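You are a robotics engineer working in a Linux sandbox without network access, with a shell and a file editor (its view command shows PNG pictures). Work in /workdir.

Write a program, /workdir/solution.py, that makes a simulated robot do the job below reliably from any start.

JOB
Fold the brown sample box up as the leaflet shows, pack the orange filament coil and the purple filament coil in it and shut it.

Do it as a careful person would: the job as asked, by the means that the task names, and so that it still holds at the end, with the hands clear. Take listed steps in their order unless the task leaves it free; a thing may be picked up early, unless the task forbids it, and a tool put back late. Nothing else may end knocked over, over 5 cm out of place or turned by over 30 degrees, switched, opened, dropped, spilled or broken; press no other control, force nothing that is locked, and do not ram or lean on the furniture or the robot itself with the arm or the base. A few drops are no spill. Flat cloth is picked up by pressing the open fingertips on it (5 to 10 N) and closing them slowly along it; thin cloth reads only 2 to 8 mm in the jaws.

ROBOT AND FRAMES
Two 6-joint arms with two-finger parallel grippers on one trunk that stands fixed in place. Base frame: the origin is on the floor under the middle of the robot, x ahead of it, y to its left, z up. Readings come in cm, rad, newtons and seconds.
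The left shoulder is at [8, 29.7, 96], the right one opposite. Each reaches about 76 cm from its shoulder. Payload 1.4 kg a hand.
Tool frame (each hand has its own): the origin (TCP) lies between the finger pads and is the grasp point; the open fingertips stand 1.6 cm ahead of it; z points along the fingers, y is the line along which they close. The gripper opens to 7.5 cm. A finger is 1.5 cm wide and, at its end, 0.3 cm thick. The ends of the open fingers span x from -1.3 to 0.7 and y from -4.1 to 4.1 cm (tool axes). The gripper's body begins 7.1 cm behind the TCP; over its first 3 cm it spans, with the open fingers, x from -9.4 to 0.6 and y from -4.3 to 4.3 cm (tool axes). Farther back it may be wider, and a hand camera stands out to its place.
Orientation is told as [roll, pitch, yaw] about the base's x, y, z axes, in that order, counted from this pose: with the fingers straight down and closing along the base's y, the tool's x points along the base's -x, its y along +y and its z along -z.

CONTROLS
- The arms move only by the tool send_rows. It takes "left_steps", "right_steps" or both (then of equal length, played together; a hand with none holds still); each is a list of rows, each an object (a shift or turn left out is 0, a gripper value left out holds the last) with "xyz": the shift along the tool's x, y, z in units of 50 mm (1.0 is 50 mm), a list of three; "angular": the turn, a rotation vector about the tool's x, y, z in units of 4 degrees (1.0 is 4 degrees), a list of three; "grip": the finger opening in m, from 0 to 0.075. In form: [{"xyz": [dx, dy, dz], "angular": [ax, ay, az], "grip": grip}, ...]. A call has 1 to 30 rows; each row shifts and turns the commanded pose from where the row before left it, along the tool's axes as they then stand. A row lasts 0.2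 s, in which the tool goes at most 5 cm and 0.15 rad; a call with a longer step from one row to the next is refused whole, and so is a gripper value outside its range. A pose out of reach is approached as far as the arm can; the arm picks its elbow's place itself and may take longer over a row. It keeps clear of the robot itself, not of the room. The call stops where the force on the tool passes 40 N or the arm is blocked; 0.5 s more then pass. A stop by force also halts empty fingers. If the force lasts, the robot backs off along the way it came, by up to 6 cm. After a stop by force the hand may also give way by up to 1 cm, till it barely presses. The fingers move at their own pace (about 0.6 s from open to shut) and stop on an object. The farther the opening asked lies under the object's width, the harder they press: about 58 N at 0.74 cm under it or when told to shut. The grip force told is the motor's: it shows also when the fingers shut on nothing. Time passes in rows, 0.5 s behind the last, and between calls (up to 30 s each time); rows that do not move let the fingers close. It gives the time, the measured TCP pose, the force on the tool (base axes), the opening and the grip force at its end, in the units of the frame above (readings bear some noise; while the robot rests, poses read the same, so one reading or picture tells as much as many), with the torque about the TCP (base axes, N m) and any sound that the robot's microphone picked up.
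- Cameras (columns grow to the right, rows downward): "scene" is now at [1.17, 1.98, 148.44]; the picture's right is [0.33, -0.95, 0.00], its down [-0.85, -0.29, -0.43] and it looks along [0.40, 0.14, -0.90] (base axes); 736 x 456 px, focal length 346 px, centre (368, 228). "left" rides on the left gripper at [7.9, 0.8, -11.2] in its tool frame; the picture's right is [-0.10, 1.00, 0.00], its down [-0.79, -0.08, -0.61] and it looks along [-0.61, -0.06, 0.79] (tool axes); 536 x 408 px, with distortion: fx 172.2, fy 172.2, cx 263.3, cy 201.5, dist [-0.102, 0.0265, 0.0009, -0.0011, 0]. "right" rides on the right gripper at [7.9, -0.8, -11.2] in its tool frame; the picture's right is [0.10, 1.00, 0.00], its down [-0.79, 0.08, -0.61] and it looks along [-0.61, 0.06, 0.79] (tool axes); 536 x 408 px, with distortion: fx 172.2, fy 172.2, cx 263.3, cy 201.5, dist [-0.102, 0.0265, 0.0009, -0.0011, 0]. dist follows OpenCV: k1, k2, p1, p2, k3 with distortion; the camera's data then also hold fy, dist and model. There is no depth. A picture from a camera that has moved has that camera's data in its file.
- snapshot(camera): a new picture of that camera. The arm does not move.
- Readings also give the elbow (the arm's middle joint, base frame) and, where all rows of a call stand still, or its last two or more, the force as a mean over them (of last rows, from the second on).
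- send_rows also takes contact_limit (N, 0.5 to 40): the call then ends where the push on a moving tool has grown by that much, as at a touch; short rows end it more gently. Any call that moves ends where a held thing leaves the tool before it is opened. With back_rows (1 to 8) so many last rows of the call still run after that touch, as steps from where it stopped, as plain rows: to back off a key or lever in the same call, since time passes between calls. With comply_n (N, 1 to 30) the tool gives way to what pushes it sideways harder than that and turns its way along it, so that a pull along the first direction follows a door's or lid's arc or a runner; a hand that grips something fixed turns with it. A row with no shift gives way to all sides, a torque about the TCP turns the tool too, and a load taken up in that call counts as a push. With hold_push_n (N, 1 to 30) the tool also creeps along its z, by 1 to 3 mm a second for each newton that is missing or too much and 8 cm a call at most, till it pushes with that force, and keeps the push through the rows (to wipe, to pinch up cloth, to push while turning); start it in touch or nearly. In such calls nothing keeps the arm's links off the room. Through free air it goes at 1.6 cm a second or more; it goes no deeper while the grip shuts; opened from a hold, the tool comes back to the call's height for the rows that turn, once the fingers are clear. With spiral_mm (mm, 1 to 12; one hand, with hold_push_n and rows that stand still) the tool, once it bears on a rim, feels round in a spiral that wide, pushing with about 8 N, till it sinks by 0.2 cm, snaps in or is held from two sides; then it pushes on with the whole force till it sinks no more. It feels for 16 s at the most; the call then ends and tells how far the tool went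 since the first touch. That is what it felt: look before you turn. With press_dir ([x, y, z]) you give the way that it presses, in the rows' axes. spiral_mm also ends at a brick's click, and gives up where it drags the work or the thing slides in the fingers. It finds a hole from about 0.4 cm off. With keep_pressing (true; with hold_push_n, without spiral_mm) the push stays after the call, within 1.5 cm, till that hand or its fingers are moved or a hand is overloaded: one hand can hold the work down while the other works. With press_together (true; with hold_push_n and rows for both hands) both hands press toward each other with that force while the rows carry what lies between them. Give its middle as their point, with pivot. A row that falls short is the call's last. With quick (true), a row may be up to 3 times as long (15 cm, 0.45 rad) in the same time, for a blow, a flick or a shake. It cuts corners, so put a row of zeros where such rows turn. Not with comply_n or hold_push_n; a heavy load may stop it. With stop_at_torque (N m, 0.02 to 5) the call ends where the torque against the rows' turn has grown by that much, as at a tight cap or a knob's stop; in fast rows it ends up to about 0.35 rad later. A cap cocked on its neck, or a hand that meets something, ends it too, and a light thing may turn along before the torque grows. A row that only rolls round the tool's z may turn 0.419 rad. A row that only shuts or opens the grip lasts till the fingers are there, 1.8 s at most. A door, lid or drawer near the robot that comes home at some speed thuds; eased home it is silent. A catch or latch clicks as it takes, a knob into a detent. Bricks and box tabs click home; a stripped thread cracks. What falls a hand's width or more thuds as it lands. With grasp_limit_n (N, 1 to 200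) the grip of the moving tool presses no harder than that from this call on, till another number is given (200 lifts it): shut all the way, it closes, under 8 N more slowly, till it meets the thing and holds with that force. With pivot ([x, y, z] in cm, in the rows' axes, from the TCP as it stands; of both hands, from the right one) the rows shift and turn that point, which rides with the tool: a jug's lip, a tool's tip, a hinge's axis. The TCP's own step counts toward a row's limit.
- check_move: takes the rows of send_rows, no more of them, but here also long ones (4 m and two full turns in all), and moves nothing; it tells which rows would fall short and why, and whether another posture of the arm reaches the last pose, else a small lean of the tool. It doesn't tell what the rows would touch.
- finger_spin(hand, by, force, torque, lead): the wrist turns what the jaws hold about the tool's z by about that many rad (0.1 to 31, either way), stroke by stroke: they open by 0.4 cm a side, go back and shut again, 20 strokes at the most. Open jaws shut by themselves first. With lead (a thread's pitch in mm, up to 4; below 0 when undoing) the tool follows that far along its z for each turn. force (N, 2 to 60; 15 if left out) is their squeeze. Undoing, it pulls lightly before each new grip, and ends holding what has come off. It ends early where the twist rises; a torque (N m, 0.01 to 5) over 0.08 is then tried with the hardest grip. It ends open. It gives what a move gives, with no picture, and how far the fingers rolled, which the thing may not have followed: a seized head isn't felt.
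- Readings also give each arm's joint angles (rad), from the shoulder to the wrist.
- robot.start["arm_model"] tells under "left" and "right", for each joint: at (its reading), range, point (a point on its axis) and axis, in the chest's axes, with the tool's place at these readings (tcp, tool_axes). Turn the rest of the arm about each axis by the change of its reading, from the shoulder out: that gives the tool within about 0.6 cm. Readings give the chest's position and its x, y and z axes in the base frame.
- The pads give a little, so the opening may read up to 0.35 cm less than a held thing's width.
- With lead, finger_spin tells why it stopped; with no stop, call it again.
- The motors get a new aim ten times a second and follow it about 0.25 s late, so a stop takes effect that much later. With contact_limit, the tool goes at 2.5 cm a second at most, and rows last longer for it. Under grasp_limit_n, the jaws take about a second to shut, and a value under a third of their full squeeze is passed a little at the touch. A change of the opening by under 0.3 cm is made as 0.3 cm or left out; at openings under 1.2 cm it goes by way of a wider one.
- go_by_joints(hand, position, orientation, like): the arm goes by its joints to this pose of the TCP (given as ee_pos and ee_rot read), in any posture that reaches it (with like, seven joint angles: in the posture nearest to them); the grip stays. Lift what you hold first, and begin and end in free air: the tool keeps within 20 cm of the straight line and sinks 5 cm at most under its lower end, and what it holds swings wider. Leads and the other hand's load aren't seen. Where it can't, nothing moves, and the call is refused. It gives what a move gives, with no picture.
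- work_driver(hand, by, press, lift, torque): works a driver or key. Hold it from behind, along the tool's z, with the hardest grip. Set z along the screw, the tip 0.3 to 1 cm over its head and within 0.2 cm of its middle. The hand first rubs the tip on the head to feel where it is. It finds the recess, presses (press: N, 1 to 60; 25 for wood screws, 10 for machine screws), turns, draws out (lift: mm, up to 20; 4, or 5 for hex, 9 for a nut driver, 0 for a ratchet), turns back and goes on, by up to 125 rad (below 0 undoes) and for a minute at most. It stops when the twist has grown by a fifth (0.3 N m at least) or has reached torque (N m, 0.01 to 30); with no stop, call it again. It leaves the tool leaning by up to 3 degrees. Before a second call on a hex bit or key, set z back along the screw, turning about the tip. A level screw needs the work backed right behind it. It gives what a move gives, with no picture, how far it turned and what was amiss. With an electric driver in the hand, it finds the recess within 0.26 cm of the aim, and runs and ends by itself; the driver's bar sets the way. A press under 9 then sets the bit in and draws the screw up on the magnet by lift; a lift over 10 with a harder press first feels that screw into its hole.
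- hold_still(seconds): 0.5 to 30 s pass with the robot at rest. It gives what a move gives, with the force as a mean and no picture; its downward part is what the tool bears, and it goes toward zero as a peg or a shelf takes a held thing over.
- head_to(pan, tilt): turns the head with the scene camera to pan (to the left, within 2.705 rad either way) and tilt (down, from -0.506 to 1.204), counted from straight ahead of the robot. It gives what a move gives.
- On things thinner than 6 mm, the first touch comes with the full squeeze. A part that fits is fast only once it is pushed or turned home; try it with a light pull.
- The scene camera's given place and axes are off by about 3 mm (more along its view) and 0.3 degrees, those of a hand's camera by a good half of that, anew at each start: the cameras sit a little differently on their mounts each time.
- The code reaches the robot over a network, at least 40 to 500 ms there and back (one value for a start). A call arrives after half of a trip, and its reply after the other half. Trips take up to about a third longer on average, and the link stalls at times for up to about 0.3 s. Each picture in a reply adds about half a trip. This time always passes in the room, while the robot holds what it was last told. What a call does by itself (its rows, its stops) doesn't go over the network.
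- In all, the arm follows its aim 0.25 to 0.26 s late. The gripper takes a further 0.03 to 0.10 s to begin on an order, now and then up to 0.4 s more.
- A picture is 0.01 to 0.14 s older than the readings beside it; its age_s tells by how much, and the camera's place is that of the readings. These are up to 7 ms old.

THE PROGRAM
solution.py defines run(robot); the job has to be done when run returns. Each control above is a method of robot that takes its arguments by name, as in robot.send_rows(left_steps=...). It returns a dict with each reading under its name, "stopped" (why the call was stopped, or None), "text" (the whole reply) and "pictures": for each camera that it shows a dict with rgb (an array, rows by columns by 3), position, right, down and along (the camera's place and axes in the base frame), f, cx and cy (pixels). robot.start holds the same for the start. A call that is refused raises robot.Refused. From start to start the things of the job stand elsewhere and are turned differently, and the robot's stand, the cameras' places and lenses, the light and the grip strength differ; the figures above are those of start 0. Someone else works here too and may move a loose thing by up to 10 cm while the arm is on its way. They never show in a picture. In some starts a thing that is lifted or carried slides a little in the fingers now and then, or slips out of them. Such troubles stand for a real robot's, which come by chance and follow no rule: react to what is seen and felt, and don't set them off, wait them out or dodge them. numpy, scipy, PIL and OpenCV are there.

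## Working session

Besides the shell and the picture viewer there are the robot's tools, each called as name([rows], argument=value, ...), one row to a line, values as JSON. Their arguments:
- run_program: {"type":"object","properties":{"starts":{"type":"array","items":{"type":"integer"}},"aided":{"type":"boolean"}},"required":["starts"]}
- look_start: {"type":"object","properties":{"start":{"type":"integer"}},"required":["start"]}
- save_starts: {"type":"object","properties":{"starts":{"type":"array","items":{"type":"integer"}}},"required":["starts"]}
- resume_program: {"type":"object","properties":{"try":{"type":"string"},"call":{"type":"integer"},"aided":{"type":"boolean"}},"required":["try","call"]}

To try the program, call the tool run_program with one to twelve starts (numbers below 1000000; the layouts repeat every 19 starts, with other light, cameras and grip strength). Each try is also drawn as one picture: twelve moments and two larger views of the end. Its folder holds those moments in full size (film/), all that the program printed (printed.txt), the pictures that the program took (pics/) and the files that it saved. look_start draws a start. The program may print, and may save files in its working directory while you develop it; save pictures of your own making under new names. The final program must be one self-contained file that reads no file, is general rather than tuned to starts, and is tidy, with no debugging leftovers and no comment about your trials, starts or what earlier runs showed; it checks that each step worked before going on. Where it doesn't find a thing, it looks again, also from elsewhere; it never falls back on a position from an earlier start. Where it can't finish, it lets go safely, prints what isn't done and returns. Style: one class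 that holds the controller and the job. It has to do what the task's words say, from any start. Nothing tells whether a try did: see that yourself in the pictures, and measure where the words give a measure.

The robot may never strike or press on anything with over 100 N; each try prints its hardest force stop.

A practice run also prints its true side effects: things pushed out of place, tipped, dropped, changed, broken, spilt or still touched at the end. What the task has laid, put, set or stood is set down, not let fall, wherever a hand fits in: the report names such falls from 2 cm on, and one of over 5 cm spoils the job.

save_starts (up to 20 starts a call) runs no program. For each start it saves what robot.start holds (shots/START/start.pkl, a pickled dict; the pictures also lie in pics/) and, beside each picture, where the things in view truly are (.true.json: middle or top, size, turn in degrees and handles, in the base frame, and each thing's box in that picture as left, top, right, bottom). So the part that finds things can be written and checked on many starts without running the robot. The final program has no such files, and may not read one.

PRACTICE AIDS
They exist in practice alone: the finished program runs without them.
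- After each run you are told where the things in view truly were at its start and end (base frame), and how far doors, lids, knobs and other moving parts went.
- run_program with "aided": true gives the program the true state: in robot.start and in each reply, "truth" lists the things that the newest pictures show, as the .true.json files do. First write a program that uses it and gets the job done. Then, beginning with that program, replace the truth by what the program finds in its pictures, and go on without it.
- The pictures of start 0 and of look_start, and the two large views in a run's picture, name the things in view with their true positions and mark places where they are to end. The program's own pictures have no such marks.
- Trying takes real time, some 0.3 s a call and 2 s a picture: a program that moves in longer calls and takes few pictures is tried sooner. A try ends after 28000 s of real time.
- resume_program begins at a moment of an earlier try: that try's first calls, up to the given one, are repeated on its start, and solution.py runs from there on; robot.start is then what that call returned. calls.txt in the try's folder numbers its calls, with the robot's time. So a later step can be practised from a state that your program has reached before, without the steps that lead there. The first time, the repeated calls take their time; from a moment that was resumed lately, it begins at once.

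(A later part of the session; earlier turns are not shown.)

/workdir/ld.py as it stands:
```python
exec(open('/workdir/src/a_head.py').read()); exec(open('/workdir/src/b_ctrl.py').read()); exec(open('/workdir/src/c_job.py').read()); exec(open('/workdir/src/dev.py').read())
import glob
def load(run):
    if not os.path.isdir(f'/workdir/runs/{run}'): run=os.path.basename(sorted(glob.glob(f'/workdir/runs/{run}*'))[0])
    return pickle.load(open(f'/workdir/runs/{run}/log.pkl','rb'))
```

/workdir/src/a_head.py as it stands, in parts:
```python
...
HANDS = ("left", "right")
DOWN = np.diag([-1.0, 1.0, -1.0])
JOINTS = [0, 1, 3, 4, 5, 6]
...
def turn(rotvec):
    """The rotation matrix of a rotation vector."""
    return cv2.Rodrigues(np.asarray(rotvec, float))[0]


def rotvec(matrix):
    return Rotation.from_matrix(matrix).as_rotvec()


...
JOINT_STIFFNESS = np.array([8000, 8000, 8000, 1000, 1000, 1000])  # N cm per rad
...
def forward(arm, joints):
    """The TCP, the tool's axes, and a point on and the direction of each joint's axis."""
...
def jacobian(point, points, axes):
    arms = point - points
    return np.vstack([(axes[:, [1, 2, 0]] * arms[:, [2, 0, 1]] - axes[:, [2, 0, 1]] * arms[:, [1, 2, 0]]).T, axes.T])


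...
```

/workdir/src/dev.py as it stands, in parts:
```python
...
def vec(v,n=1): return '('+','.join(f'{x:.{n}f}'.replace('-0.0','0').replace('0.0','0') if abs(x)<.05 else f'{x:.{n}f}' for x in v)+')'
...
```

run_program(starts=[18], aided=true)

```text
start 18: the program ran to its end; ended at 123 s after 60 calls; force stops 0; side effects: sample box is still touched; picture: runs/007_start18/film.png
truly, at the start (base frame, cm): brown sample box middle [40.6, 9.7, 74.1], turned 4.0 degrees; orange filament coil middle [24.6, -18.2, 74.8], turned -127.0 degrees; brown sample box inside top [40.6, 9.9, 74.3], turned 4.0 degrees; purple filament coil middle [56.6, -15.0, 74.8], turned 155.0 degrees; brown sample box back wall middle [39.8, 20.8, 74.1], turned to -0.0 degrees (shut 90.0, open 0.0); brown sample box left back ear middle [29.3, 19.6, 74.1], turned to 0.0 degrees (shut 90.0, open 0.0); brown sample box left side middle [30.1, 8.9, 74.1], turned to -0.0 degrees (shut 90.0, open 0.0); brown sample box lid middle [38.9, 31.3, 74.1], turned to 0.0 degrees (shut 90.0, open 0.0); brown sample box left lid wing middle [29.5, 30.9, 74.1], turned to 0.0 degrees (shut 90.0, open 0.0); brown sample box right back ear middle [50.3, 21.3, 74.1], turned to 0.0 degrees (shut 90.0, open 0.0); brown sample box right side middle [51.2, 10.5, 74.1], turned to -0.0 degrees (shut 90.0, open 0.0); brown sample box front wall middle [41.5, -1.3, 74.1], turned to -0.0 degrees (shut 90.0, open 0.0); brown sample box left front ear middle [31.0, -1.8, 74.1], turned to -0.0 degrees (shut 90.0, open 0.0); brown sample box right lid wing middle [48.3, 32.4, 74.1], turned to 0.0 degrees (shut 90.0, open 0.0); brown sample box wall top middle [41.7, -4.5, 74.1], turned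 to -0.0 degrees (shut 90.0, open 0.0); brown sample box right front ear middle [52.0, -0.2, 74.1], turned to -0.0 degrees (shut 90.0, open 0.0)
truly, at the end (base frame, cm): brown sample box middle [40.8, 9.8, 74.1], turned 4.0 degrees; orange filament coil middle [24.6, -18.2, 74.8], turned -127.0 degrees; brown sample box inside top [40.8, 10.0, 74.3], turned 4.0 degrees; brown sample box front wall middle [41.7, -1.3, 74.1], turned to 0.0 degrees (shut 90.0, open 0.0); brown sample box left back ear middle [29.5, 19.7, 74.2], turned to 1.1 degrees (shut 90.0, open 0.0); brown sample box wall top middle [41.9, -4.5, 74.2], turned to -0.0 degrees (shut 90.0, open 0.0); brown sample box right side middle [51.4, 10.6, 74.2], turned to 0.1 degrees (shut 90.0, open 0.0); brown sample box right front ear middle [52.2, -0.1, 74.2], turned to 0.0 degrees (shut 90.0, open 0.0); brown sample box left side middle [30.3, 9.0, 74.1], turned to 0.0 degrees (shut 90.0, open 0.0); brown sample box inner wall middle [42.2, -7.7, 74.2], turned to -0.0 degrees (shut 90.0, open 0.0); brown sample box left front ear middle [31.1, -1.7, 74.2], turned to 0.1 degrees (shut 90.0, open 0.0); brown sample box back wall middle [40.0, 20.8, 74.1], turned to 0.0 degrees (shut 90.0, open 0.0); brown sample box right back ear middle [50.6, 21.3, 74.2], turned to 0.1 degrees (shut 90.0, open 0.0); brown sample box left lid wing middle [29.8, 31.0, 74.2], turned to -0.0 degrees (shut 90.0, open 0.0); brown sample box lid middle [39.2, 31.4, 74.2], turned to -0.0 degrees (shut 90.0, open 0.0); brown sample box right lid wing middle [48.6, 32.4, 74.1], turned to 0.0 degrees (shut 90.0, open 0.0)
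truly, parts that move: brown sample box back wall turns from 90 (shut) to 0 (open) degrees: -0 at the start, -0 to 0.1 on the way, 0 at the end; brown sample box left back ear turns from 90 (shut) to 0 (open) degrees: 0 at the start, 0 to 1.2 on the way, 1.1 at the end; brown sample box left side turns from 90 (shut) to 0 (open) degrees: -0 at the start, -0.2 to -0 on the way, 0 at the end; brown sample box lid turns from 90 (shut) to 0 (open) degrees: 0 at the start, 0 to 0 on the way, -0 at the end; brown sample box left lid wing turns from 90 (shut) to 0 (open) degrees: 0 at the start, 0 to 0 on the way, -0 at the end; brown sample box right back ear turns from 90 (shut) to 0 (open) degrees: 0 at the start, 0 to 0.1 on the way, 0.1 at the end; brown sample box right side turns from 90 (shut) to 0 (open) degrees: -0 at the start, -0 to 0.1 on the way, 0.1 at the end; brown sample box front wall turns from 90 (shut) to 0 (open) degrees: -0 at the start, -0 to -0 on the way, 0 at the end
```

```bash
cd /workdir; cat runs/007_start18/trace.txt | cut -c1-200 | head -40; ls runs/007_start18/*.jpg
```

```text
#1 t=4 L(-3.2,12.1,10.0) d(0,-0.3,0) F(5,-2,0) g0.0 R(-3.2,-12.2,9.9) d(-0.1,0.4,0.1) F(0,-1,2) g0.0  | box(40.6,9.7,4.5)
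#2 see left share 0.81 (0.3s) est  (40.6,9.7,4.5) TRUE  | box(40.6,9.7,4.5)
#3 see right share 0.70 (0.2s) est  (40.6,9.7,4.5) TRUE  | box(40.6,9.7,4.5)
#4 t=8 L(-3.2,15.1,5.9) d(-0.4,-0.2,-0.2) F(4,-2,-2) g0.0 R(-3.1,-12.1,5.9) d(-0.3,-0.3,-0.5) F(5,3,-3) g0.0  | box(40.6,9.7,4.5)
#5 see left share 0.76 (0.2s) est  (40.6,9.7,4.5) TRUE  | box(40.6,9.7,4.5)
#6 see right share 0.63 (0.2s) est  (40.6,9.7,4.5) TRUE  | box(40.6,9.7,4.5)
#7 see scene share 0.76 (0.1s) est  (40.6,9.7,4.5) TRUE  | box(40.6,9.7,4.5)
#8 t=11 R(1.1,-3.0,3.0) d(-0.1,-0.3,0.1) F(-4,-3,1) g0.0 L(-11.2,4.7,4.8) d(-0.1,0.2,-0.1) F(-2,3,1) g7.5  | box(40.6,9.7,4.5)
   TEXT stopped in row 10 (right hand): the arm was blocked (hand on something outside); the commanded pose is now the measured one
   STOPPED stopped in row 10 (right hand): the arm was blocked (hand on something outside); the commanded pose is now the measured one
#9 t=14 R(1.1,-3.0,0.9) d(0,0,0) F(-1,-1,5) g0.0 L(-14.9,5.1,0.7) d(0,0,0) F(0,-0,-0) g7.5  | box(40.6,9.7,4.5)
#10 see left share 0.71 (0.2s) est  (40.6,9.7,4.4) TRUE  | box(40.6,9.7,4.5)
#11 see scene share 0.58 (0.1s) est  (40.6,9.7,4.4) TRUE  | box(40.6,9.7,4.5)
#12 t=16 L(-14.6,5.0,0.1) d(-0.1,0,0.1) F(-3,5,9) g7.5  | box(40.6,9.7,4.5)
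#13 t=17 L(-13.4,5.0,0.1) d(-1.1,0.2,0.1) F(-6,3,7) g7.5 R(1.0,-3.0,0.3) d(-0.1,-0.1,0.4) F(2,2,13) g0.0  | box(40.6,9.7,4.5)
   TEXT stopped in row 1 (left hand): the arm was blocked (hand on something outside); the commanded pose is now the measured one
   STOPPED stopped in row 1 (left hand): the arm was blocked (hand on something outside); the commanded pose is now the measured one
#14 t=18 L(-14.6,5.1,0.3) d(0,0,0) F(-1,-1,1) g7.5 R(1.2,-2.9,1.1) d(0,0,0) F(-0,-2,3) g0.0  | box(40.6,9.7,4.5)
   TEXT stopped in row 3 (left hand): the arm was blocked (hand on something outside); the commanded pose is now the measured one
   STOPPED stopped in row 3 (left hand): the arm was blocked (hand on something outside); the commanded pose is now the measured one
#15 t=19 L(-14.6,5.1,0.3) d(0,0,0) F(1,0,0) g7.5 R(1.2,-2.9,1.1) d(0,0,0) F(-0,-1,2) g0.0  | box(40.6,9.8,4.5)
#16 t=20 L(-13.1,5.0,2.0) d(-1.1,0.1,-1.6) F(-1,0,-3) g7.5 R(1.0,-3.0,0.3) d(0.1,0,0.6) F(3,0,8) g0.0  | box(40.6,9.8,4.5)
#17 t=22 L(-12.6,5.0,3.0) d(-3.5,1.2,-1.7) F(-1,-0,-4) g7.5 R(1.0,-3.0,0.3) d(0.3,-0.1,0.6) F(1,1,8) g0.0  | box(40.6,9.8,4.5)
#18 t=23 L(-15.0,5.0,3.0) d(-5.0,1.9,-1.3) F(2,-2,-2) g7.5 R(1.0,-3.0,0.3) d(0.4,-0.2,0.6) F(2,0,8) g0.0  | box(40.6,9.8,4.5)
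#19 t=24 L(-14.6,5.0,0.1) d(-5.2,1.5,0) F(-1,0,27) g7.5  | box(40.7,9.8,4.5)
#20 t=26 L(-13.4,5.0,0.1) d(-5.5,1.6,0.1) F(-13,-3,16) g7.5 R(1.0,-3.0,0.3) d(-0.2,0,0.5) F(1,-2,6) g0.0  | box(40.7,9.8,4.2)
#21 t=27 L(-13.4,5.0,0.6) d(-4.7,1.8,-0.4) F(-10,2,3) g7.5 R(1.0,-3.0,0.3) d(-0.2,0,0.5) F(0,-3,8) g0.0  | box(40.7,9.8,4.2)
#22 t=28 L(-13.3,5.0,1.2) d(-3.7,1.9,-1.0) F(-5,1,6) g7.5 R(1.0,-3.0,0.3) d(-0.2,0,0.5) F(1,-2,7) g0.0  | box(40.7,9.8,4.2)
#23 t=30 L(-13.1,5.0,2.0) d(-3.0,1.3,-1.6) F(-1,-1,-2) g7.5 R(1.0,-3.0,0.3) d(0.1,0,0.6) F(-3,-3,6) g0.0  | box(40.7,9.8,4.2)
#24 t=31 L(-12.6,5.0,3.0) d(-4.8,1.7,-2.0) F(-0,-1,-4) g7.5 R(1.0,-3.0,0.3) d(0.3,-0.2,0.7) F(-2,-2,5) g0.0  | box(40.7,9.8,4.2)
#25 t=32 L(-15.0,5.0,3.0) d(-5.5,2.5,-1.3) F(2,-2,-2) g7.5 R(1.0,-3.0,0.3) d(0.5,-0.4,0.7) F(-2,-2,4) g0.0  | box(40.7,9.8,4.3)
#26 t=34 L(-14.6,5.0,0.1) d(-5.9,2.2,0) F(-8,-2,29) g7.4 EnB=1 | box(40.7,9.8,4.5)
   TEXT stopped in row 6 (left hand): the arm was blocked (hand on something outside); the commanded pose is now the measured one
   STOPPED stopped in row 6 (left hand): the arm was blocked (hand on something outside); the commanded pose is now the measured one
#27 t=35 L(-20.3,7.2,0.6) d(0,0,0) F(-2,-1,6) g7.4 R(1.4,-3.2,1.0) d(0,0,0) F(1,0,1) g0.0 EnB=1 | box(40.8,9.8,4.2)
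#28 t=37 L(-13.4,5.0,0.6) d(-3.9,0.9,-0.2) F(1,-2,-4) g7.5 R(1.0,-3.0,0.3) d(-0.2,-0.2,0.3) F(-0,-3,17) g0.0 EnB=1 | box(40.8,9.8,4.2)
#29 t=38 L(-13.3,5.0,1.2) d(-4.5,1.8,-0.1) F(-1,-0,-4) g7.5 R(1.0,-3.0,0.3) d(-0.2,-0.2,0.3) F(-1,-3,17) g0.0 EnB=1 | box(40.8,9.8,4.2)
#30 t=40 L(-13.1,5.0,2.0) d(-6.8,2.1,-0.2) F(-2,0,-4) g7.5 R(1.0,-3.0,0.3) d(0.1,-0.3,0.4) F(-1,-4,16) g0.0 EnB=1 | box(40.8,9.8,4.2)
#31 t=41 L(-12.6,5.0,3.0) d(-9.3,2.9,0.2) F(-0,-1,-3) g7.5 R(1.0,-3.0,0.3) d(0.3,-0.4,0.4) F(-3,-2,14) g0.0 EnB=1 | box(40.8,9.8,4.2)
#32 t=42 L(-15.0,5.0,3.0) d(-7.0,2.9,0.4) F(2,-1,-3) g7.5 R(1.0,-3.0,0.3) d(0.5,-0.5,0.5) F(-5,-1,13) g0.0 EnB=1 | box(40.8,9.8,4.2)
runs/007_start18/fit_002_left.jpg
runs/007_start18/fit_003_right.jpg
runs/007_start18/fit_005_left.jpg
runs/007_start18/fit_006_right.jpg
runs/007_start18/fit_007_scene.jpg
runs/007_start18/fit_010_left.jpg
runs/007_start18/fit_011_scene.jpg
runs/007_start18/fit_033_left.jpg
runs/007_start18/fit_034_scene.jpg
runs/007_start18/fit_058_left.jpg
runs/007_start18/fit_059_scene.jpg
```

```bash
cd /workdir; cat > an.py <<'E'
import sys
exec(open('ld.py').read())
log=load(sys.argv[1]); a,b=int(sys.argv[2]),int(sys.argv[3])
def rp(r,h): return np.array(r[h+'_ee_pos']),Rotation.from_euler('xyz',r[h+'_ee_rot']).as_matrix()@DOWN
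prev=None
for e in log:
    r=e['reply']
    if 'clock' not in r or 'left_ee_pos' not in r: continue
    if a<=e['n']<=b and e['call']=='send_rows':
        for h in HANDS:
            if h+'_steps' in e['kw']:
                p,R=rp(r,h); sp,sR=e['sent'][h]; rows=e['kw'][h+'_steps']
                pp,pR=rp(prev,h)
                print(e['n'],h[0],len(rows),'rows; sent-read',vec(sp-p),vec(np.degrees(rotvec(sR@R.T)),0),'moved',vec(p-pp),vec(np.degrees(rotvec(R@pR.T)),0),'F',vec(r[h+'_contact_force'],0),'steps cm',' '.join(f"{np.linalg.norm(x['xyz'])*5:.1f}" for x in rows),(r['stopped'] or '')[:28])
    prev=r
E
python3 an.py 007 8 32; head -40 runs/007_start18/calls.txt | cut -c1-200
```

```text
8 l 10 rows; sent-read (0.1,0.3,0) (2,0,-1) moved (-6.7,-10.8,-1.0) (31,13,-36) F (-2,3,1) steps cm 1.7 1.4 1.4 1.3 1.3 1.3 1.3 1.3 1.3 1.3 
8 r 10 rows; sent-read (-0.9,0.4,-1.0) (-1,2,0) moved (3.8,9.6,-2.4) (-1,10,2) F (-4,-4,1) steps cm 1.9 1.1 1.1 1.1 1.1 1.0 1.0 1.0 1.0 1.0 
9 l 10 rows; sent-read (-0.1,0.4,-0.5) (2,0,-1) moved (0,0.2,-3.1) (0,-0,-0) F (0,-0,-0) steps cm 1.5 1.2 1.0 0.0 0.0 0.0 0.0 0.0 0.0 0.0 stopped in row 10 (right han
9 r 10 rows; sent-read (-9.3,-9.8,-9.9) (-22,18,-2) moved (0.1,0.2,-2.3) (0,-0,-0) F (-0,-1,5) steps cm 1.1 1.3 1.2 3.7 2.1 2.0 2.0 1.9 1.9 1.9 stopped in row 10 (right han
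12 l 2 rows; sent-read (0.4,-1.0,-0.7) (-3,0,2) moved (0,-0.2,-0.6) (-0,1,1) F (-3,5,9) steps cm 1.3 0.6 
13 l 9 rows; sent-read (5.7,-1.6,1.9) (-3,-12,0) moved (0.2,0,-0.1) (0,2,-1) F (-6,2,7) steps cm 0.7 0.5 3.2 2.2 0.0 0.0 0.0 0.0 0.0 
13 r 9 rows; sent-read (-11.6,-9.6,-9.8) (-21,24,-1) moved (-0.2,-0.2,-0.3) (-1,0,0) F (2,2,13) steps cm 4.8 2.1 2.0 2.0 2.0 2.0 1.9 0.0 2.8 
14 l 2 rows; sent-read (4.9,-0.8,2.7) (-1,-10,0) moved (-0.1,0,0) (-0,0,-0) F (-1,-1,1) steps cm 0.9 0.5 stopped in row 1 (left hand)
14 r 2 rows; sent-read (-11.9,-9.8,-10.0) (-22,24,-1) moved (0.3,0.1,0.3) (1,-0,-0) F (-0,-2,3) steps cm 0.0 0.0 stopped in row 1 (left hand)
15 l 8 rows; sent-read (6.0,-1.7,3.5) (-3,-13,0) moved (0.1,0,0) (0,-0,-0) F (0,0,0) steps cm 1.3 1.3 1.2 0.8 0.8 0.8 0.8 0.0 stopped in row 3 (left hand)
15 r 8 rows; sent-read (-11.4,-10.4,-10.2) (-24,22,-2) moved (0,0,0) (0,-0,-0) F (-0,-1,2) steps cm 2.5 2.5 2.4 2.3 2.3 2.2 2.2 2.2 stopped in row 3 (left hand)
16 l 9 rows; sent-read (4.9,-1.4,3.7) (-3,-10,-0) moved (0.4,0,0.2) (0,-1,0) F (-1,0,-3) steps cm 0.9 0.9 1.0 0.7 0.6 0.6 0.7 0.7 0.6 
16 r 9 rows; sent-read (-10.6,-10.2,-10.0) (-23,20,-1) moved (-0.2,0,-0.2) (-0,0,0) F (3,0,8) steps cm 2.5 2.5 2.3 2.2 2.2 2.2 2.1 2.1 0.0 
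17 l 4 rows; sent-read (4.6,-1.5,3.2) (-4,-8,-0) moved (-1.9,0.9,0.6) (2,6,-0) F (-1,-0,-4) steps cm 1.7 0.4 0.3 0.3 
17 r 4 rows; sent-read (-8.4,-8.5,-9.7) (-19,16,-1) moved (0.2,-0.1,0) (-0,-0,-0) F (1,1,8) steps cm 2.9 0.0 0.0 0.0 
18 l 2 rows; sent-read (3.6,-1.0,1.9) (-3,-8,2) moved (-3.8,0.5,0.3) (1,3,1) F (2,-2,-2) steps cm 2.5 2.5 
18 r 2 rows; sent-read (-7.5,-8.1,-9.4) (-19,14,-0) moved (0.1,-0.1,0) (0,-0,-0) F (2,1,8) steps cm 0.6 0.6 
19 l 5 rows; sent-read (4.5,-0.9,-0.6) (-3,-8,-1) moved (0.1,-0.3,-1.6) (-1,-0,0) F (-1,0,27) steps cm 1.9 0.6 0.6 0.6 0.6 
20 l 6 rows; sent-read (12.0,-3.4,3.9) (-7,-26,0) moved (0.9,0.1,0) (1,1,-0) F (-12,-4,16) steps cm 1.8 0.5 1.7 1.7 2.3 2.3 
20 r 6 rows; sent-read (-12.7,-10.0,-9.9) (-23,26,-1) moved (-0.6,0.2,-0.1) (-0,1,1) F (1,-2,6) steps cm 0.2 0.0 2.1 2.1 1.9 0.0 
21 l 2 rows; sent-read (10.2,-2.7,4.0) (-5,-22,-0) moved (0.8,0.2,0.1) (-0,-1,-0) F (-10,1,3) steps cm 0.9 0.5 
21 r 2 rows; sent-read (-12.7,-10.0,-9.9) (-23,26,-1) moved (0,0,0) (-0,0,-0) F (1,-2,8) steps cm 0.0 0.0 
22 l 3 rows; sent-read (9.2,-2.7,4.4) (-5,-20,0) moved (1.1,0.1,0.2) (1,-2,-1) F (-5,0,6) steps cm 0.2 0.2 0.2 
22 r 3 rows; sent-read (-12.7,-10.0,-9.9) (-23,26,-1) moved (0,0,0) (-0,0,0) F (1,-2,7) steps cm 0.0 0.0 0.0 
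23 l 3 rows; sent-read (6.6,-2.4,4.0) (-6,-13,0) moved (0.9,-0.5,0.2) (-1,-1,0) F (-1,-1,-2) steps cm 0.8 0.6 0.5 
23 r 3 rows; sent-read (-9.7,-8.9,-9.9) (-21,19,-1) moved (0.2,0,0.1) (0,-1,-0) F (-2,-3,6) steps cm 3.4 0.0 0.0 
24 l 4 rows; sent-read (6.3,-2.2,3.8) (-5,-13,1) moved (-1.2,0.4,0.4) (0,4,0) F (-0,-1,-4) steps cm 0.4 0.4 0.4 0.4 
24 r 4 rows; sent-read (-7.8,-8.0,-9.2) (-19,15,-0) moved (0.2,-0.1,0.1) (-0,-0,-0) F (-2,-2,5) steps cm 2.4 0.0 0.0 0.0 
25 l 2 rows; sent-read (4.1,-1.6,2.1) (-4,-11,2) moved (-3.1,0.6,0.5) (1,3,0) F (2,-2,-2) steps cm 2.7 2.7 
25 r 2 rows; sent-read (-6.4,-7.2,-8.6) (-18,13,-0) moved (0.2,-0.1,0) (-0,-0,0) F (-2,-2,4) steps cm 0.9 0.9 
26 l 5 rows; sent-read (5.2,-1.4,-0.5) (-5,-10,-0) moved (0.2,-0.3,-1.5) (0,-1,-1) F (-8,-3,29) steps cm 1.9 0.6 0.6 0.6 0.6 
27 l 7 rows; sent-read (15.0,-4.2,4.7) (-10,-34,1) moved (0.2,0,0.4) (1,2,0) F (-2,-2,6) steps cm 1.7 0.5 1.7 1.7 2.4 2.4 1.9 stopped in row 6 (left hand)
27 r 7 rows; sent-read (-14.4,-10.2,-10.1) (-23,30,-1) moved (-0.3,0.2,0) (0,1,-0) F (1,0,1) steps cm 0.2 0.0 2.8 2.8 2.8 0.0 0.0 stopped in row 6 (left hand)
28 l 24 rows; sent-read (12.1,-3.1,5.1) (-8,-27,2) moved (2.9,-1.1,0.1) (-2,-6,-1) F (1,-2,-4) steps cm 0.9 0.9 1.1 1.0 0.6 0.6 0.6 0.6 0.6 0.6 0.6 0.6 0.6 0.6 0.6 0.6 0.6 0.6 0.6 0.6 0.6 0.6 0.6 0.6 
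28 r 24 rows; sent-read (-13.8,-10.1,-9.6) (-23,29,-1) moved (-0.6,-0.1,-0.4) (-1,1,0) F (0,-3,17) steps cm 2.8 2.8 2.7 2.6 2.5 2.5 2.4 2.3 0.0 0.0 0.0 0.0 0.0 0.0 0.0 0.0 0.0 0.0 0.0 0.0 0.0 0.0 0.0 0.0 
29 l 3 rows; sent-read (11.7,-2.9,4.7) (-7,-26,2) moved (-0.5,0.7,0.6) (2,2,-1) F (-1,-1,-4) steps cm 0.7 0.7 0.2 
29 r 3 rows; sent-read (-13.8,-10.1,-9.6) (-23,29,-1) moved (0,0,0) (-0,0,-0) F (-1,-3,17) steps cm 0.0 0.0 0.0 
30 l 4 rows; sent-read (11.3,-3.2,3.7) (-8,-25,3) moved (-1.9,0.2,0.4) (-0,6,0) F (-2,0,-4) steps cm 0.6 0.6 0.7 0.7 
30 r 4 rows; sent-read (-10.3,-8.7,-9.6) (-20,21,-1) moved (0.3,0,0.1) (-0,-1,-0) F (-1,-4,16) steps cm 2.0 2.0 0.0 0.0 
31 l 4 rows; sent-read (11.0,-3.2,2.5) (-8,-25,4) moved (-2.0,0.8,1.0) (1,6,1) F (-0,-1,-3) steps cm 0.6 0.6 0.6 0.6 
31 r 4 rows; sent-read (-7.7,-7.5,-8.7) (-18,16,-0) moved (0.3,-0.1,0.1) (0,-1,0) F (-3,-2,14) steps cm 3.3 0.0 0.0 0.0 
32 l 2 rows; sent-read (5.6,-1.9,1.0) (-5,-19,3) moved (-0.2,0,0.2) (-0,0,0) F (2,-1,-3) steps cm 3.8 2.2 
32 r 2 rows; sent-read (-6.3,-6.8,-8.1) (-16,13,-1) moved (0.2,-0.1,0) (-0,-0,-0) F (-5,-2,13) steps cm 1.8 0.0 
1 4.3 s send_rows
2 4.4 s snapshot
3 4.8 s snapshot
4 7.7 s send_rows
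5 7.8 s snapshot
6 8.2 s snapshot
7 8.6 s snapshot
8 11.3 s send_rows
9 14.5 s send_rows
10 14.6 s snapshot
11 14.9 s snapshot
12 16.1 s send_rows
13 17.3 s send_rows
14 18.0 s send_rows
15 19.1 s send_rows
16 20.3 s send_rows
17 21.7 s send_rows
18 22.8 s send_rows
19 24.4 s send_rows
20 26.2 s send_rows
21 27.2 s send_rows
22 28.4 s send_rows
23 29.6 s send_rows
24 31.1 s send_rows
25 32.1 s send_rows
26 33.7 s send_rows
27 35.4 s send_rows
28 37.2 s send_rows
29 38.5 s send_rows
30 39.9 s send_rows
31 41.3 s send_rows
32 42.1 s send_rows
33 42.2 s snapshot
34 42.5 s snapshot
35 44.4 s send_rows
36 46.1 s send_rows
37 48.7 s hold_still
38 50.5 s send_rows
39 52.1 s hold_still
40 54.4 s send_rows
```

```bash
cd /workdir; cat > an.py <<'E'
import sys
exec(open('ld.py').read())
log=load(sys.argv[1]); a,b=int(sys.argv[2]),int(sys.argv[3]); arms=log[0]['arms']
def rp(r,h): return np.array(r[h+'_ee_pos']),Rotation.from_euler('xyz',r[h+'_ee_rot']).as_matrix()@DOWN
for h in HANDS:
  prev=None; pc=None
  for e in log:
    r=e['reply']
    if 'clock' not in r or 'left_ee_pos' not in r: continue
    q=np.array(r[h+'_joint angles'])[JOINTS]; tcp,tool,pts,ax=forward(arms[h],q)
    W=np.r_[r.get(h+'_mean force',r[h+'_contact_force']),np.array(r[h+'_wrist_torque'])*100]
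    dq=-(W@jacobian(tcp,pts,ax))/JOINT_STIFFNESS
    cp,cR=forward(arms[h],q+dq)[:2]
    if a<=e['n']<=b and e['call']=='send_rows':
        p,R=rp(r,h); sp,sR=e['sent'][h]; rows=e['kw'].get(h+'_steps',[])
        xp,xR=pc
        for x in rows: xp=xp+xR@np.array(x['xyz'])*5; xR=xR@turn(np.radians(4)*np.array(x['angular']))
        print(e['n'],h[0],f'{len(rows):2d}','sent-read',vec(sp-p),vec(np.degrees(rotvec(sR@R.T)),0),'| prevcmd+rows-read',vec(xp-p),vec(np.degrees(rotvec(xR@R.T)),0),'| cmd-read',vec(cp-p),vec(np.degrees(rotvec(cR@R.T)),0),'dq',vec(np.degrees(dq),0),(r['stopped'] or '')[:22])
    prev=r; pc=(cp,cR)
E
python3 an.py 007 8 33
```

```text
8 l 10 sent-read (0.1,0.3,0) (2,0,-1) | prevcmd+rows-read (-2.3,0.8,-1.0) (4,8,1) | cmd-read (1.7,-2.1,0.5) (-4,-4,-1) dq (0,-0,-1,-5,-0,-1) 
9 l 10 sent-read (-0.1,0.4,-0.5) (2,0,-1) | prevcmd+rows-read (1.7,-2.3,-0.1) (-5,-4,-1) | cmd-read (-0.2,0.1,0) (0,0,-0) dq (0,-0,0,0,-0,0) stopped in row 10 (rig
12 l  2 sent-read (0.4,-1.0,-0.7) (-3,0,2) | prevcmd+rows-read (0.2,-0.9,-0.7) (-2,0,2) | cmd-read (2.1,-3.3,-0.1) (-8,-4,-0) dq (0,1,-1,-8,-2,1) 
13 l  9 sent-read (5.7,-1.6,1.9) (-3,-12,0) | prevcmd+rows-read (7.2,-3.8,3.0) (-8,-17,-1) | cmd-read (3.5,-2.6,0.5) (-6,-8,-1) dq (-0,0,-1,-9,1,-1) 
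14 l  2 sent-read (4.9,-0.8,2.7) (-1,-10,0) | prevcmd+rows-read (2.8,-1.8,1.2) (-4,-6,-1) | cmd-read (0.3,0.2,0) (0,-1,0) dq (-0,0,0,-1,1,-0) stopped in row 1 (left
15 l  8 sent-read (6.0,-1.7,3.5) (-3,-13,0) | prevcmd+rows-read (6.2,-1.5,3.5) (-3,-14,1) | cmd-read (-0.3,-0.1,-0.1) (-0,1,0) dq (0,0,0,0,-1,0) stopped in row 3 (left
16 l  9 sent-read (4.9,-1.4,3.7) (-3,-10,-0) | prevcmd+rows-read (4.7,-1.5,3.5) (-3,-9,0) | cmd-read (1.0,-0.4,0.6) (-0,-2,-0) dq (-0,-1,-1,-1,1,-1) 
17 l  4 sent-read (4.6,-1.5,3.2) (-4,-8,-0) | prevcmd+rows-read (0.6,-0.5,0.4) (-1,-1,-1) | cmd-read (0.7,0,0.5) (0,-2,-0) dq (-0,-1,-0,0,1,-1) 
18 l  2 sent-read (3.6,-1.0,1.9) (-3,-8,2) | prevcmd+rows-read (-0.4,0.5,-0.2) (1,-1,2) | cmd-read (-1.9,1.9,0.2) (4,4,1) dq (-0,0,1,5,-0,1) 
19 l  5 sent-read (4.5,-0.9,-0.6) (-3,-8,-1) | prevcmd+rows-read (-1.9,2.6,-2.4) (4,4,-1) | cmd-read (1.3,-1.3,-2.1) (-4,-4,-1) dq (0,4,1,-10,0,-1) 
20 l  6 sent-read (12.0,-3.4,3.9) (-7,-26,0) | prevcmd+rows-read (9.1,-3.8,1.8) (-8,-22,0) | cmd-read (6.2,-1.3,0) (-2,-15,-0) dq (-2,2,-1,-13,9,-3) 
21 l  2 sent-read (10.2,-2.7,4.0) (-5,-22,-0) | prevcmd+rows-read (4.5,-0.6,0.4) (0,-11,-1) | cmd-read (5.1,-2.5,0.8) (-4,-12,-1) dq (-1,-0,-2,-9,5,-2) 
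22 l  3 sent-read (9.2,-2.7,4.4) (-5,-20,0) | prevcmd+rows-read (4.2,-2.6,1.2) (-5,-9,-0) | cmd-read (4.2,-2.0,0.5) (-3,-10,-1) dq (-0,0,-1,-9,5,-2) 
23 l  3 sent-read (6.6,-2.4,4.0) (-6,-13,0) | prevcmd+rows-read (1.5,-1.6,0.4) (-4,-4,-1) | cmd-read (0.7,0.1,0.4) (0,-2,-0) dq (-0,-0,-0,-0,1,-1) 
24 l  4 sent-read (6.3,-2.2,3.8) (-5,-13,1) | prevcmd+rows-read (0.4,0.3,0.5) (1,-1,-0) | cmd-read (0.1,0.4,0.4) (1,-0,-0) dq (-0,-1,-0,1,1,-0) 
25 l  2 sent-read (4.1,-1.6,2.1) (-4,-11,2) | prevcmd+rows-read (-2.2,1.1,0) (3,1,1) | cmd-read (-2.1,2.0,0.4) (4,4,1) dq (-0,0,1,5,-0,1) 
26 l  5 sent-read (5.2,-1.4,-0.5) (-5,-10,-0) | prevcmd+rows-read (-2.2,2.8,-2.4) (3,6,-1) | cmd-read (0.2,-0.5,-2.5) (-3,0,-0) dq (-1,4,1,-8,-2,-2) 
27 l  7 sent-read (15.0,-4.2,4.7) (-10,-34,1) | prevcmd+rows-read (10.9,-3.5,0.8) (-8,-23,1) | cmd-read (-0.6,0.8,-0.5) (1,1,0) dq (-0,1,1,0,0,-0) stopped in row 6 (left
28 l 24 sent-read (12.1,-3.1,5.1) (-8,-27,2) | prevcmd+rows-read (11.7,-2.3,4.2) (-6,-26,2) | cmd-read (-0.5,1.3,0.5) (3,1,-0) dq (-0,-0,0,3,2,-0) 
29 l  3 sent-read (11.7,-2.9,4.7) (-7,-26,2) | prevcmd+rows-read (-0.6,1.5,0.7) (4,2,-0) | cmd-read (0.8,0.3,0.6) (1,-2,-1) dq (-0,-1,-0,0,3,-1) 
30 l  4 sent-read (11.3,-3.2,3.7) (-8,-25,3) | prevcmd+rows-read (0.4,0.1,0.5) (1,-1,0) | cmd-read (0.8,0,0.5) (1,-2,-0) dq (-0,-1,-1,0,2,-0) 
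31 l  4 sent-read (11.0,-3.2,2.5) (-8,-25,4) | prevcmd+rows-read (0.7,0.1,0.4) (1,-2,0) | cmd-read (-0.5,1.1,0.6) (3,1,0) dq (-0,-0,0,3,1,0) 
32 l  2 sent-read (5.6,-1.9,1.0) (-5,-19,3) | prevcmd+rows-read (-5.8,2.7,1.9) (6,7,-0) | cmd-read (-1.5,1.2,0.6) (3,3,1) dq (0,-0,0,4,-1,1) 
8 r 10 sent-read (-0.9,0.4,-1.0) (-1,2,0) | prevcmd+rows-read (-3.4,-1.8,-4.1) (-5,10,-2) | cmd-read (2.3,2.0,1.9) (5,-6,0) dq (-0,-0,-1,-6,0,-1) 
9 r 10 sent-read (-9.3,-9.8,-9.9) (-22,18,-2) | prevcmd+rows-read (-4.3,-7.1,-9.1) (-16,10,-3) | cmd-read (-1.4,-1.1,-2.1) (-3,3,-0) dq (0,2,1,1,0,0) stopped in row 10 (rig
12 r  0 sent-read (0,-0.1,-0.1) (-0,0,0) | prevcmd+rows-read (-1.4,-1.2,-2.2) (-3,3,-0) | cmd-read (-0.9,-1.5,-1.8) (-3,2,-1) dq (-0,1,1,2,1,0) 
13 r  9 sent-read (-11.6,-9.6,-9.8) (-21,24,-1) | prevcmd+rows-read (-13.1,-11.4,-10.5) (-24,26,-2) | cmd-read (-5.9,-6.1,-6.3) (-14,12,-1) dq (0,5,3,10,2,1) 
14 r  2 sent-read (-11.9,-9.8,-10.0) (-22,24,-1) | prevcmd+rows-read (-6.1,-6.2,-6.6) (-14,13,-1) | cmd-read (-0.6,0,-0.8) (-0,1,0) dq (0,1,0,-0,-0,0) stopped in row 1 (left
15 r  8 sent-read (-11.4,-10.4,-10.2) (-24,22,-2) | prevcmd+rows-read (-12.0,-10.5,-10.7) (-24,23,-1) | cmd-read (-0.6,-0.2,-0.8) (-1,1,0) dq (0,1,0,0,-0,0) stopped in row 3 (left
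16 r  9 sent-read (-10.6,-10.2,-10.0) (-23,20,-1) | prevcmd+rows-read (-11.3,-10.6,-10.4) (-24,22,-1) | cmd-read (-4.5,-3.1,-4.2) (-7,9,0) dq (1,3,2,6,-1,1) 
17 r  4 sent-read (-8.4,-8.5,-9.7) (-19,16,-1) | prevcmd+rows-read (-2.4,-1.5,-3.1) (-4,5,1) | cmd-read (-3.3,-3.4,-4.2) (-8,7,-1) dq (0,3,2,5,1,0) 
18 r  2 sent-read (-7.5,-8.1,-9.4) (-19,14,-0) | prevcmd+rows-read (-2.5,-3.0,-3.6) (-7,6,-0) | cmd-read (-3.9,-3.1,-4.1) (-7,8,0) dq (0,3,2,6,0,0) 
19 r  0 sent-read (-7.5,-8.1,-9.4) (-19,14,-0) | prevcmd+rows-read (-3.9,-3.1,-4.1) (-7,8,0) | cmd-read (-1.3,-2.1,-2.4) (-5,3,-0) dq (-0,2,1,3,2,-1) 
20 r  6 sent-read (-12.7,-10.0,-9.9) (-23,26,-1) | prevcmd+rows-read (-6.2,-3.8,-4.4) (-9,14,-0) | cmd-read (-3.6,-1.2,-3.0) (-3,7,1) dq (1,2,1,4,-2,1) 
21 r  2 sent-read (-12.7,-10.0,-9.9) (-23,26,-1) | prevcmd+rows-read (-3.6,-1.2,-3.0) (-3,7,1) | cmd-read (-3.5,-1.5,-3.4) (-4,7,1) dq (1,3,1,3,-2,1) 
22 r  3 sent-read (-12.7,-10.0,-9.9) (-23,26,-1) | prevcmd+rows-read (-3.5,-1.5,-3.4) (-4,7,1) | cmd-read (-3.6,-1.8,-3.3) (-5,8,1) dq (1,2,1,4,-2,1) 
23 r  3 sent-read (-9.7,-8.9,-9.9) (-21,19,-1) | prevcmd+rows-read (-0.9,-0.9,-2.0) (-2,1,-0) | cmd-read (-0.4,-0.1,-1.5) (-1,1,0) dq (0,2,0,-1,0,-0) 
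24 r  4 sent-read (-7.8,-8.0,-9.2) (-19,15,-0) | prevcmd+rows-read (1.1,0.4,0.1) (1,-3,1) | cmd-read (-0.7,-0.8,-1.7) (-2,1,0) dq (0,2,1,0,1,-0) 
25 r  2 sent-read (-6.4,-7.2,-8.6) (-18,13,-0) | prevcmd+rows-read (0.5,-0.3,-0.6) (-1,-1,-0) | cmd-read (0.4,-0.2,-0.8) (-1,-1,0) dq (-0,1,0,-2,1,-1) 
26 r  0 sent-read (-6.8,-7.2,-8.7) (-17,14,-0) | prevcmd+rows-read (0,-0.1,-0.8) (-0,-0,0) | cmd-read (0.4,-0.9,-0.6) (-2,-1,-1) dq (-0,0,0,0,2,-1) 
27 r  7 sent-read (-14.4,-10.2,-10.1) (-23,30,-1) | prevcmd+rows-read (-6.5,-3.2,-4.7) (-8,15,-0) | cmd-read (-0.8,-0.8,-1.0) (-2,2,-0) dq (0,1,0,1,0,-0) stopped in row 6 (left
28 r 24 sent-read (-13.8,-10.1,-9.6) (-23,29,-1) | prevcmd+rows-read (-15.0,-11.2,-9.9) (-24,31,-2) | cmd-read (-6.3,-4.8,-6.8) (-11,13,-0) dq (1,6,3,8,-0,1) 
29 r  3 sent-read (-13.8,-10.1,-9.6) (-23,29,-1) | prevcmd+rows-read (-6.3,-4.8,-6.8) (-11,13,0) | cmd-read (-6.1,-4.7,-6.7) (-11,13,-1) dq (1,6,3,7,-0,2) 
30 r  4 sent-read (-10.3,-8.7,-9.6) (-20,21,-1) | prevcmd+rows-read (-2.8,-3.4,-5.4) (-8,5,-1) | cmd-read (-5.0,-3.9,-6.1) (-9,10,-0) dq (1,5,3,5,0,1) 
31 r  4 sent-read (-7.7,-7.5,-8.7) (-18,16,-0) | prevcmd+rows-read (-2.7,-2.8,-4.5) (-7,5,0) | cmd-read (-2.7,-3.7,-5.2) (-8,5,-1) dq (-0,5,2,3,2,-1) 
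32 r  2 sent-read (-6.3,-6.8,-8.1) (-16,13,-1) | prevcmd+rows-read (-1.4,-3.2,-4.2) (-7,3,-1) | cmd-read (-1.0,-3.3,-4.2) (-7,2,-1) dq (-1,4,1,1,4,-1) 
```

```bash
cd /workdir; python3 - <<'E'
exec(open('ld.py').read())
log=load('007')
for e in log:
    if e['n'] in (13,): print(e['reply']['text']); print([k for k in e['reply']])
import re
for run in ('007','006','005'):
  log=load(run); t=0
  for e in log:
    r=e['reply']
    if 'clock' in r:
        if e['call']=='send_rows':
            n=len(next(iter(e['kw'].values())))
            ex=[l for l in r['text'].split('\n') if not re.match(r'(left|right)_[a-z_ ]+:|clock|chest|head|stops so',l)]
            print(run,e['n'],n,round(r['clock']-t-.2*n,1),ex and ex[0][:150],end=' | ')
        t=r['clock']
  print()
E
```

```text
clock: 17.3
left_ee_pos: [28.95, 13.88, 76.25]
left_ee_rot: [0.169, 0.007, -1.512]
left_contact_force: [-6.1, 2.1, 6.8]
left_wrist_torque: [-0.02, 0.17, 0.01]
left_finger_gap: 7.49
left_grip_force: 1.4
left_joint angles: [0.794, 0.431, 0.0, 2.299, 0.307, 1.703, -0.724]
left_elbow: [15.1, 20.7, 120.0]
left hand out of reach, approached as far as the arm can: row 3 (row 3: the arm would meet the other arm; short by 2.3 cm and 0.105 rad)
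right_ee_pos: [41.92, 6.4, 75.94]
right_ee_rot: [-0.208, -0.572, 1.725]
right_contact_force: [1.6, 1.7, 13.1]
right_wrist_torque: [0.03, 0.09, -0.03]
right_finger_gap: 0.0
right_grip_force: 38.8
right_joint angles: [0.747, 0.838, 0.0, 1.621, 0.166, 1.241, -0.829]
right_elbow: [21.89, -15.29, 113.7]
right hand out of reach, approached as far as the arm can: row 3 (row 3: the arm would meet the other arm; short by 1.2 cm and 0.035 rad)
left joints allow a turn about the tool's z of: [1.222, 0.0]
right joints allow a turn about the tool's z of: [2.967, 0.0]
chest position: [-0.05, 0.0, 96.0]
chest axes: [[1.0, 0.0, 0.0003], [0.0, 1.0, 0.0], [-0.0003, 0.0, 1.0]]
head pan, tilt: [-0.403, 1.004]
stops so far: 1
['stopped', 'text', 'clock', 'left_ee_pos', 'left_ee_rot', 'left_contact_force', 'left_wrist_torque', 'left_finger_gap', 'left_grip_force', 'left_joint angles', 'left_elbow', 'left hand out of reach, approached as far as the arm can', 'right_ee_pos', 'right_ee_rot', 'right_contact_force', 'right_wrist_torque', 'right_finger_gap', 'right_grip_force', 'right_joint angles', 'right_elbow', 'right hand out of reach, approached as far as the arm can', "left joints allow a turn about the tool's z of", "right joints allow a turn about the tool's z of", 'chest position', 'chest axes', 'head pan, tilt', 'stops so far', 'truth', 'pictures']
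007 1 18 0.7 left joints allow a turn about the tool's z of: [2.269, -1.92] | 007 4 10 1.4 left joints allow a turn about the tool's z of: [1.396, -2.793] | 007 8 10 1.6 left joints allow a turn about the tool's z of: [1.222, -0.175] | 007 9 10 1.2 left joints allow a turn about the tool's z of: [0.873, -2.967] | 007 12 2 1.2 left joints allow a turn about the tool's z of: [1.396, -2.967] | 007 13 9 -0.6 left hand out of reach, approached as far as the arm can: row 3 (row 3: the arm would meet the other arm; short by 2.3 cm and 0.105 rad) | 007 14 2 0.3 left joints allow a turn about the tool's z of: [1.222, -2.967] | 007 15 8 -0.5 left joints allow a turn about the tool's z of: [1.222, -2.967] | 007 16 9 -0.6 left hand out of reach, approached as far as the arm can: row 3 (row 3: the arm would meet the other arm; short by 1.0 cm and 0.035 rad) | 007 17 4 0.6 left joints allow a turn about the tool's z of: [0.698, -0.175] | 007 18 2 0.7 left joints allow a turn about the tool's z of: [0.0, -2.793] | 007 19 5 0.6 left joints allow a turn about the tool's z of: [0.0, -0.524] | 007 20 6 0.6 left hand out of reach, approached as far as the arm can: row 6 (row 6: the arm would meet the other arm; short by 2.3 cm and 0.087 rad) | 007 21 2 0.6 left joints allow a turn about the tool's z of: [1.222, 0.0] | 007 22 3 0.6 left joints allow a turn about the tool's z of: [1.222, 0.0] | 007 23 3 0.6 left joints allow a turn about the tool's z of: [0.698, -0.175] | 007 24 4 0.7 left joints allow a turn about the tool's z of: [0.524, -2.967] | 007 25 2 0.6 left hand out of reach, approached as far as the arm can: row 2 (row 2: the arm would meet the robot's body; short by 1.4 cm and 0.017 rad) | 007 26 5 0.6 left joints allow a turn about the tool's z of: [0.0, -0.698] | 007 27 7 0.3 left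 joints allow a turn about the tool's z of: [0.0, -2.967] | 007 28 24 -3.0 left hand out of reach, approached as far as the arm can: row 6 (row 6: the arm would meet the other arm; short by 0.7 cm and 0.017 rad) | 007 29 3 0.7 left joints allow a turn about the tool's z of: [0.349, 0.0] | 007 30 4 0.6 left joints allow a turn about the tool's z of: [0.175, -0.349] | 007 31 4 0.6 left joints allow a turn about the tool's z of: [0.0, -2.967] | 007 32 2 0.4 left hand out of reach, approached as far as the arm can: row 1 (row 1: the arm would meet the robot's body; short by 3.3 cm and 0.07 rad) | 007 35 8 0.7 left hand out of reach, approached as far as the arm can: row 6 (row 6: the arm would meet the other arm; short by 0.6 cm and 0.0 rad) | 007 36 5 0.7 left joints allow a turn about the tool's z of: [0.0, -2.967] | 007 38 8 0.2 left hand out of reach, approached as far as the arm can: row 6 (row 6: the arm would meet the other arm; short by 0.4 cm and 0.0 rad) | 007 40 8 0.7 left hand out of reach, approached as far as the arm can: row 8 (row 8: the arm would meet the robot's body; short by 0.4 cm and 0.0 rad) | 007 42 10 0.2 left hand out of reach, approached as far as the arm can: row 8 (row 8: the arm would meet the other arm; short by 0.6 cm and 0.0 rad) | 007 44 8 0.6 left hand out of reach, approached as far as the arm can: row 8 (row 8: the arm would meet the robot's body; short by 0.4 cm and 0.0 rad) | 007 46 10 0.2 left hand out of reach, approached as far as the arm can: row 8 (row 8: the arm would meet the other arm; short by 0.3 cm and 0.0 rad) | 007 48 8 0.6 left hand out of reach, approached as far as the arm can: row 8 (row 8: the arm would meet the robot's body; short by 0.3 cm and 0.0 rad) | 007 50 10 0.3 left hand out of reach, approached as far as the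 arm can: row 8 (row 8: the arm would meet the other arm; short by 0.5 cm and 0.0 rad) | 007 52 8 0.6 left joints allow a turn about the tool's z of: [0.0, -2.967] | 007 54 11 0.2 left hand out of reach, approached as far as the arm can: row 9 (row 9: the arm would meet the other arm; short by 0.6 cm and 0.0 rad) | 007 56 8 0.6 left joints allow a turn about the tool's z of: [0.0, -2.967] | 
006 1 18 0.7 left joints allow a turn about the tool's z of: [1.571, -2.618] | 006 4 11 2.1 left joints allow a turn about the tool's z of: [0.698, -3.491] | 006 8 7 2.5 right joints allow a turn about the tool's z of: [2.443, -1.571] | 006 9 5 0.8 right joints allow a turn about the tool's z of: [2.443, -1.571] | 006 11 17 1.3 left joints allow a turn about the tool's z of: [0.349, -3.84] | 006 12 3 0.8 left joints allow a turn about the tool's z of: [0.349, -3.84] | 006 14 4 1.4 left joints allow a turn about the tool's z of: [0.349, -3.84] | 006 15 3 0.7 left joints allow a turn about the tool's z of: [0.349, -3.84] | 006 16 3 1.2 left joints allow a turn about the tool's z of: [0.349, -3.84] | 006 17 4 0.8 left joints allow a turn about the tool's z of: [0.349, -3.84] | 006 18 2 0.8 left joints allow a turn about the tool's z of: [0.349, -3.84] | 006 20 2 1.9 left joints allow a turn about the tool's z of: [0.349, -3.84] | 006 21 2 0.7 left joints allow a turn about the tool's z of: [0.349, -3.84] | 006 22 3 0.8 left joints allow a turn about the tool's z of: [0.349, -3.84] | 006 24 4 1.3 left joints allow a turn about the tool's z of: [0.349, -3.84] | 006 25 4 0.9 left joints allow a turn about the tool's z of: [0.349, -3.84] | 006 27 13 0.8 left joints allow a turn about the tool's z of: [0.349, -3.84] | 006 28 7 0.8 left joints allow a turn about the tool's z of: [0.349, -3.84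] | 006 30 17 0.8 left joints allow a turn about the tool's z of: [0.349, -3.84] | 006 31 8 0.8 left joints allow a turn about the tool's z of: [0.349, -3.84] | 006 33 19 0.8 left joints allow a turn about the tool's z of: [0.349, -3.84] | 006 34 8 0.8 left joints allow a turn about the tool's z of: [0.349, -3.84] | 006 36 19 0.8 left joints allow a turn about the tool's z of: [0.349, -3.665] | 006 37 8 0.9 left joints allow a turn about the tool's z of: [0.349, -3.84] | 006 39 19 0.8 left joints allow a turn about the tool's z of: [0.349, -3.665] | 006 40 8 0.7 left joints allow a turn about the tool's z of: [0.349, -3.84] | 
005 1 10 0.7 left joints allow a turn about the tool's z of: [2.269, -2.094] | 005 4 11 1.9 left joints allow a turn about the tool's z of: [1.396, -2.967] | 005 7 6 1.8 right joints allow a turn about the tool's z of: [2.618, -1.571] | 005 8 5 0.7 right joints allow a turn about the tool's z of: [2.618, -1.571] | 005 10 18 1.2 left joints allow a turn about the tool's z of: [2.443, -1.571] | 005 11 3 0.8 left joints allow a turn about the tool's z of: [2.443, -1.571] | 005 13 4 1.2 left joints allow a turn about the tool's z of: [2.443, -1.571] | 005 14 4 0.7 left joints allow a turn about the tool's z of: [2.618, -1.571] | 005 15 4 0.8 left joints allow a turn about the tool's z of: [2.618, -1.571] | 005 17 2 1.2 left joints allow a turn about the tool's z of: [2.618, -1.571] | 005 18 2 0.7 left joints allow a turn about the tool's z of: [2.618, -1.571] | 005 19 3 0.8 left joints allow a turn about the tool's z of: [2.618, -1.571] | 005 20 3 0.8 left joints allow a turn about the tool's z of: [2.618, -1.571] | 005 22 4 1.1 left joints allow a turn about the tool's z of: [2.443, -1.745] | 005 23 3 0.8 left joints allow a turn about the tool's z of: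 [2.443, -1.571] | 005 24 3 0.8 left joints allow a turn about the tool's z of: [2.443, -1.571] | 005 26 3 1.2 left joints allow a turn about the tool's z of: [2.443, -1.571] | 005 27 4 0.7 left joints allow a turn about the tool's z of: [2.618, -1.571] | 005 28 6 0.8 left joints allow a turn about the tool's z of: [2.618, -1.571] | 005 30 2 1.2 left joints allow a turn about the tool's z of: [2.618, -1.571] | 005 31 2 0.7 left joints allow a turn about the tool's z of: [2.618, -1.571] | 005 32 3 0.8 left joints allow a turn about the tool's z of: [2.618, -1.571] | 005 33 3 0.7 left joints allow a turn about the tool's z of: [2.618, -1.571] | 005 35 4 1.2 left joints allow a turn about the tool's z of: [2.443, -1.745] | 005 36 19 0.8 left joints allow a turn about the tool's z of: [1.047, -3.142] | 005 37 3 0.7 left joints allow a turn about the tool's z of: [1.047, -3.142] | 005 39 3 1.2 left joints allow a turn about the tool's z of: [1.047, -3.142] | 005 40 4 0.8 left joints allow a turn about the tool's z of: [1.047, -3.142] | 005 41 4 0.7 left joints allow a turn about the tool's z of: [1.047, -3.142] | 005 43 2 1.3 left joints allow a turn about the tool's z of: [1.047, -3.142] | 005 44 2 0.8 left joints allow a turn about the tool's z of: [1.047, -3.142] | 005 45 3 0.7 left joints allow a turn about the tool's z of: [1.047, -3.142] | 005 46 3 0.8 left joints allow a turn about the tool's z of: [1.047, -3.142] | 005 48 4 1.2 left joints allow a turn about the tool's z of: [1.047, -3.142] | 005 49 8 0.8 left joints allow a turn about the tool's z of: [0.873, -3.316] | 005 50 3 0.7 left joints allow a turn about the tool's z of: [0.873, -3.316] | 005 52 3 1.3 left joints allow a turn about the tool's z of: [0.873, -3.316] | 005 53 4 0.8 left joints allow a turn about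 the tool's z of: [1.047, -3.142] | 005 54 3 0.7 left joints allow a turn about the tool's z of: [1.047, -3.142] | 005 56 2 1.2 left joints allow a turn about the tool's z of: [1.047, -3.142] | 005 57 2 0.8 left joints allow a turn about the tool's z of: [1.047, -3.142] | 005 58 3 0.7 left joints allow a turn about the tool's z of: [1.047, -3.142] | 005 59 3 0.8 left joints allow a turn about the tool's z of: [1.047, -3.142] | 005 61 4 1.2 left joints allow a turn about the tool's z of: [0.873, -3.316] | 
```

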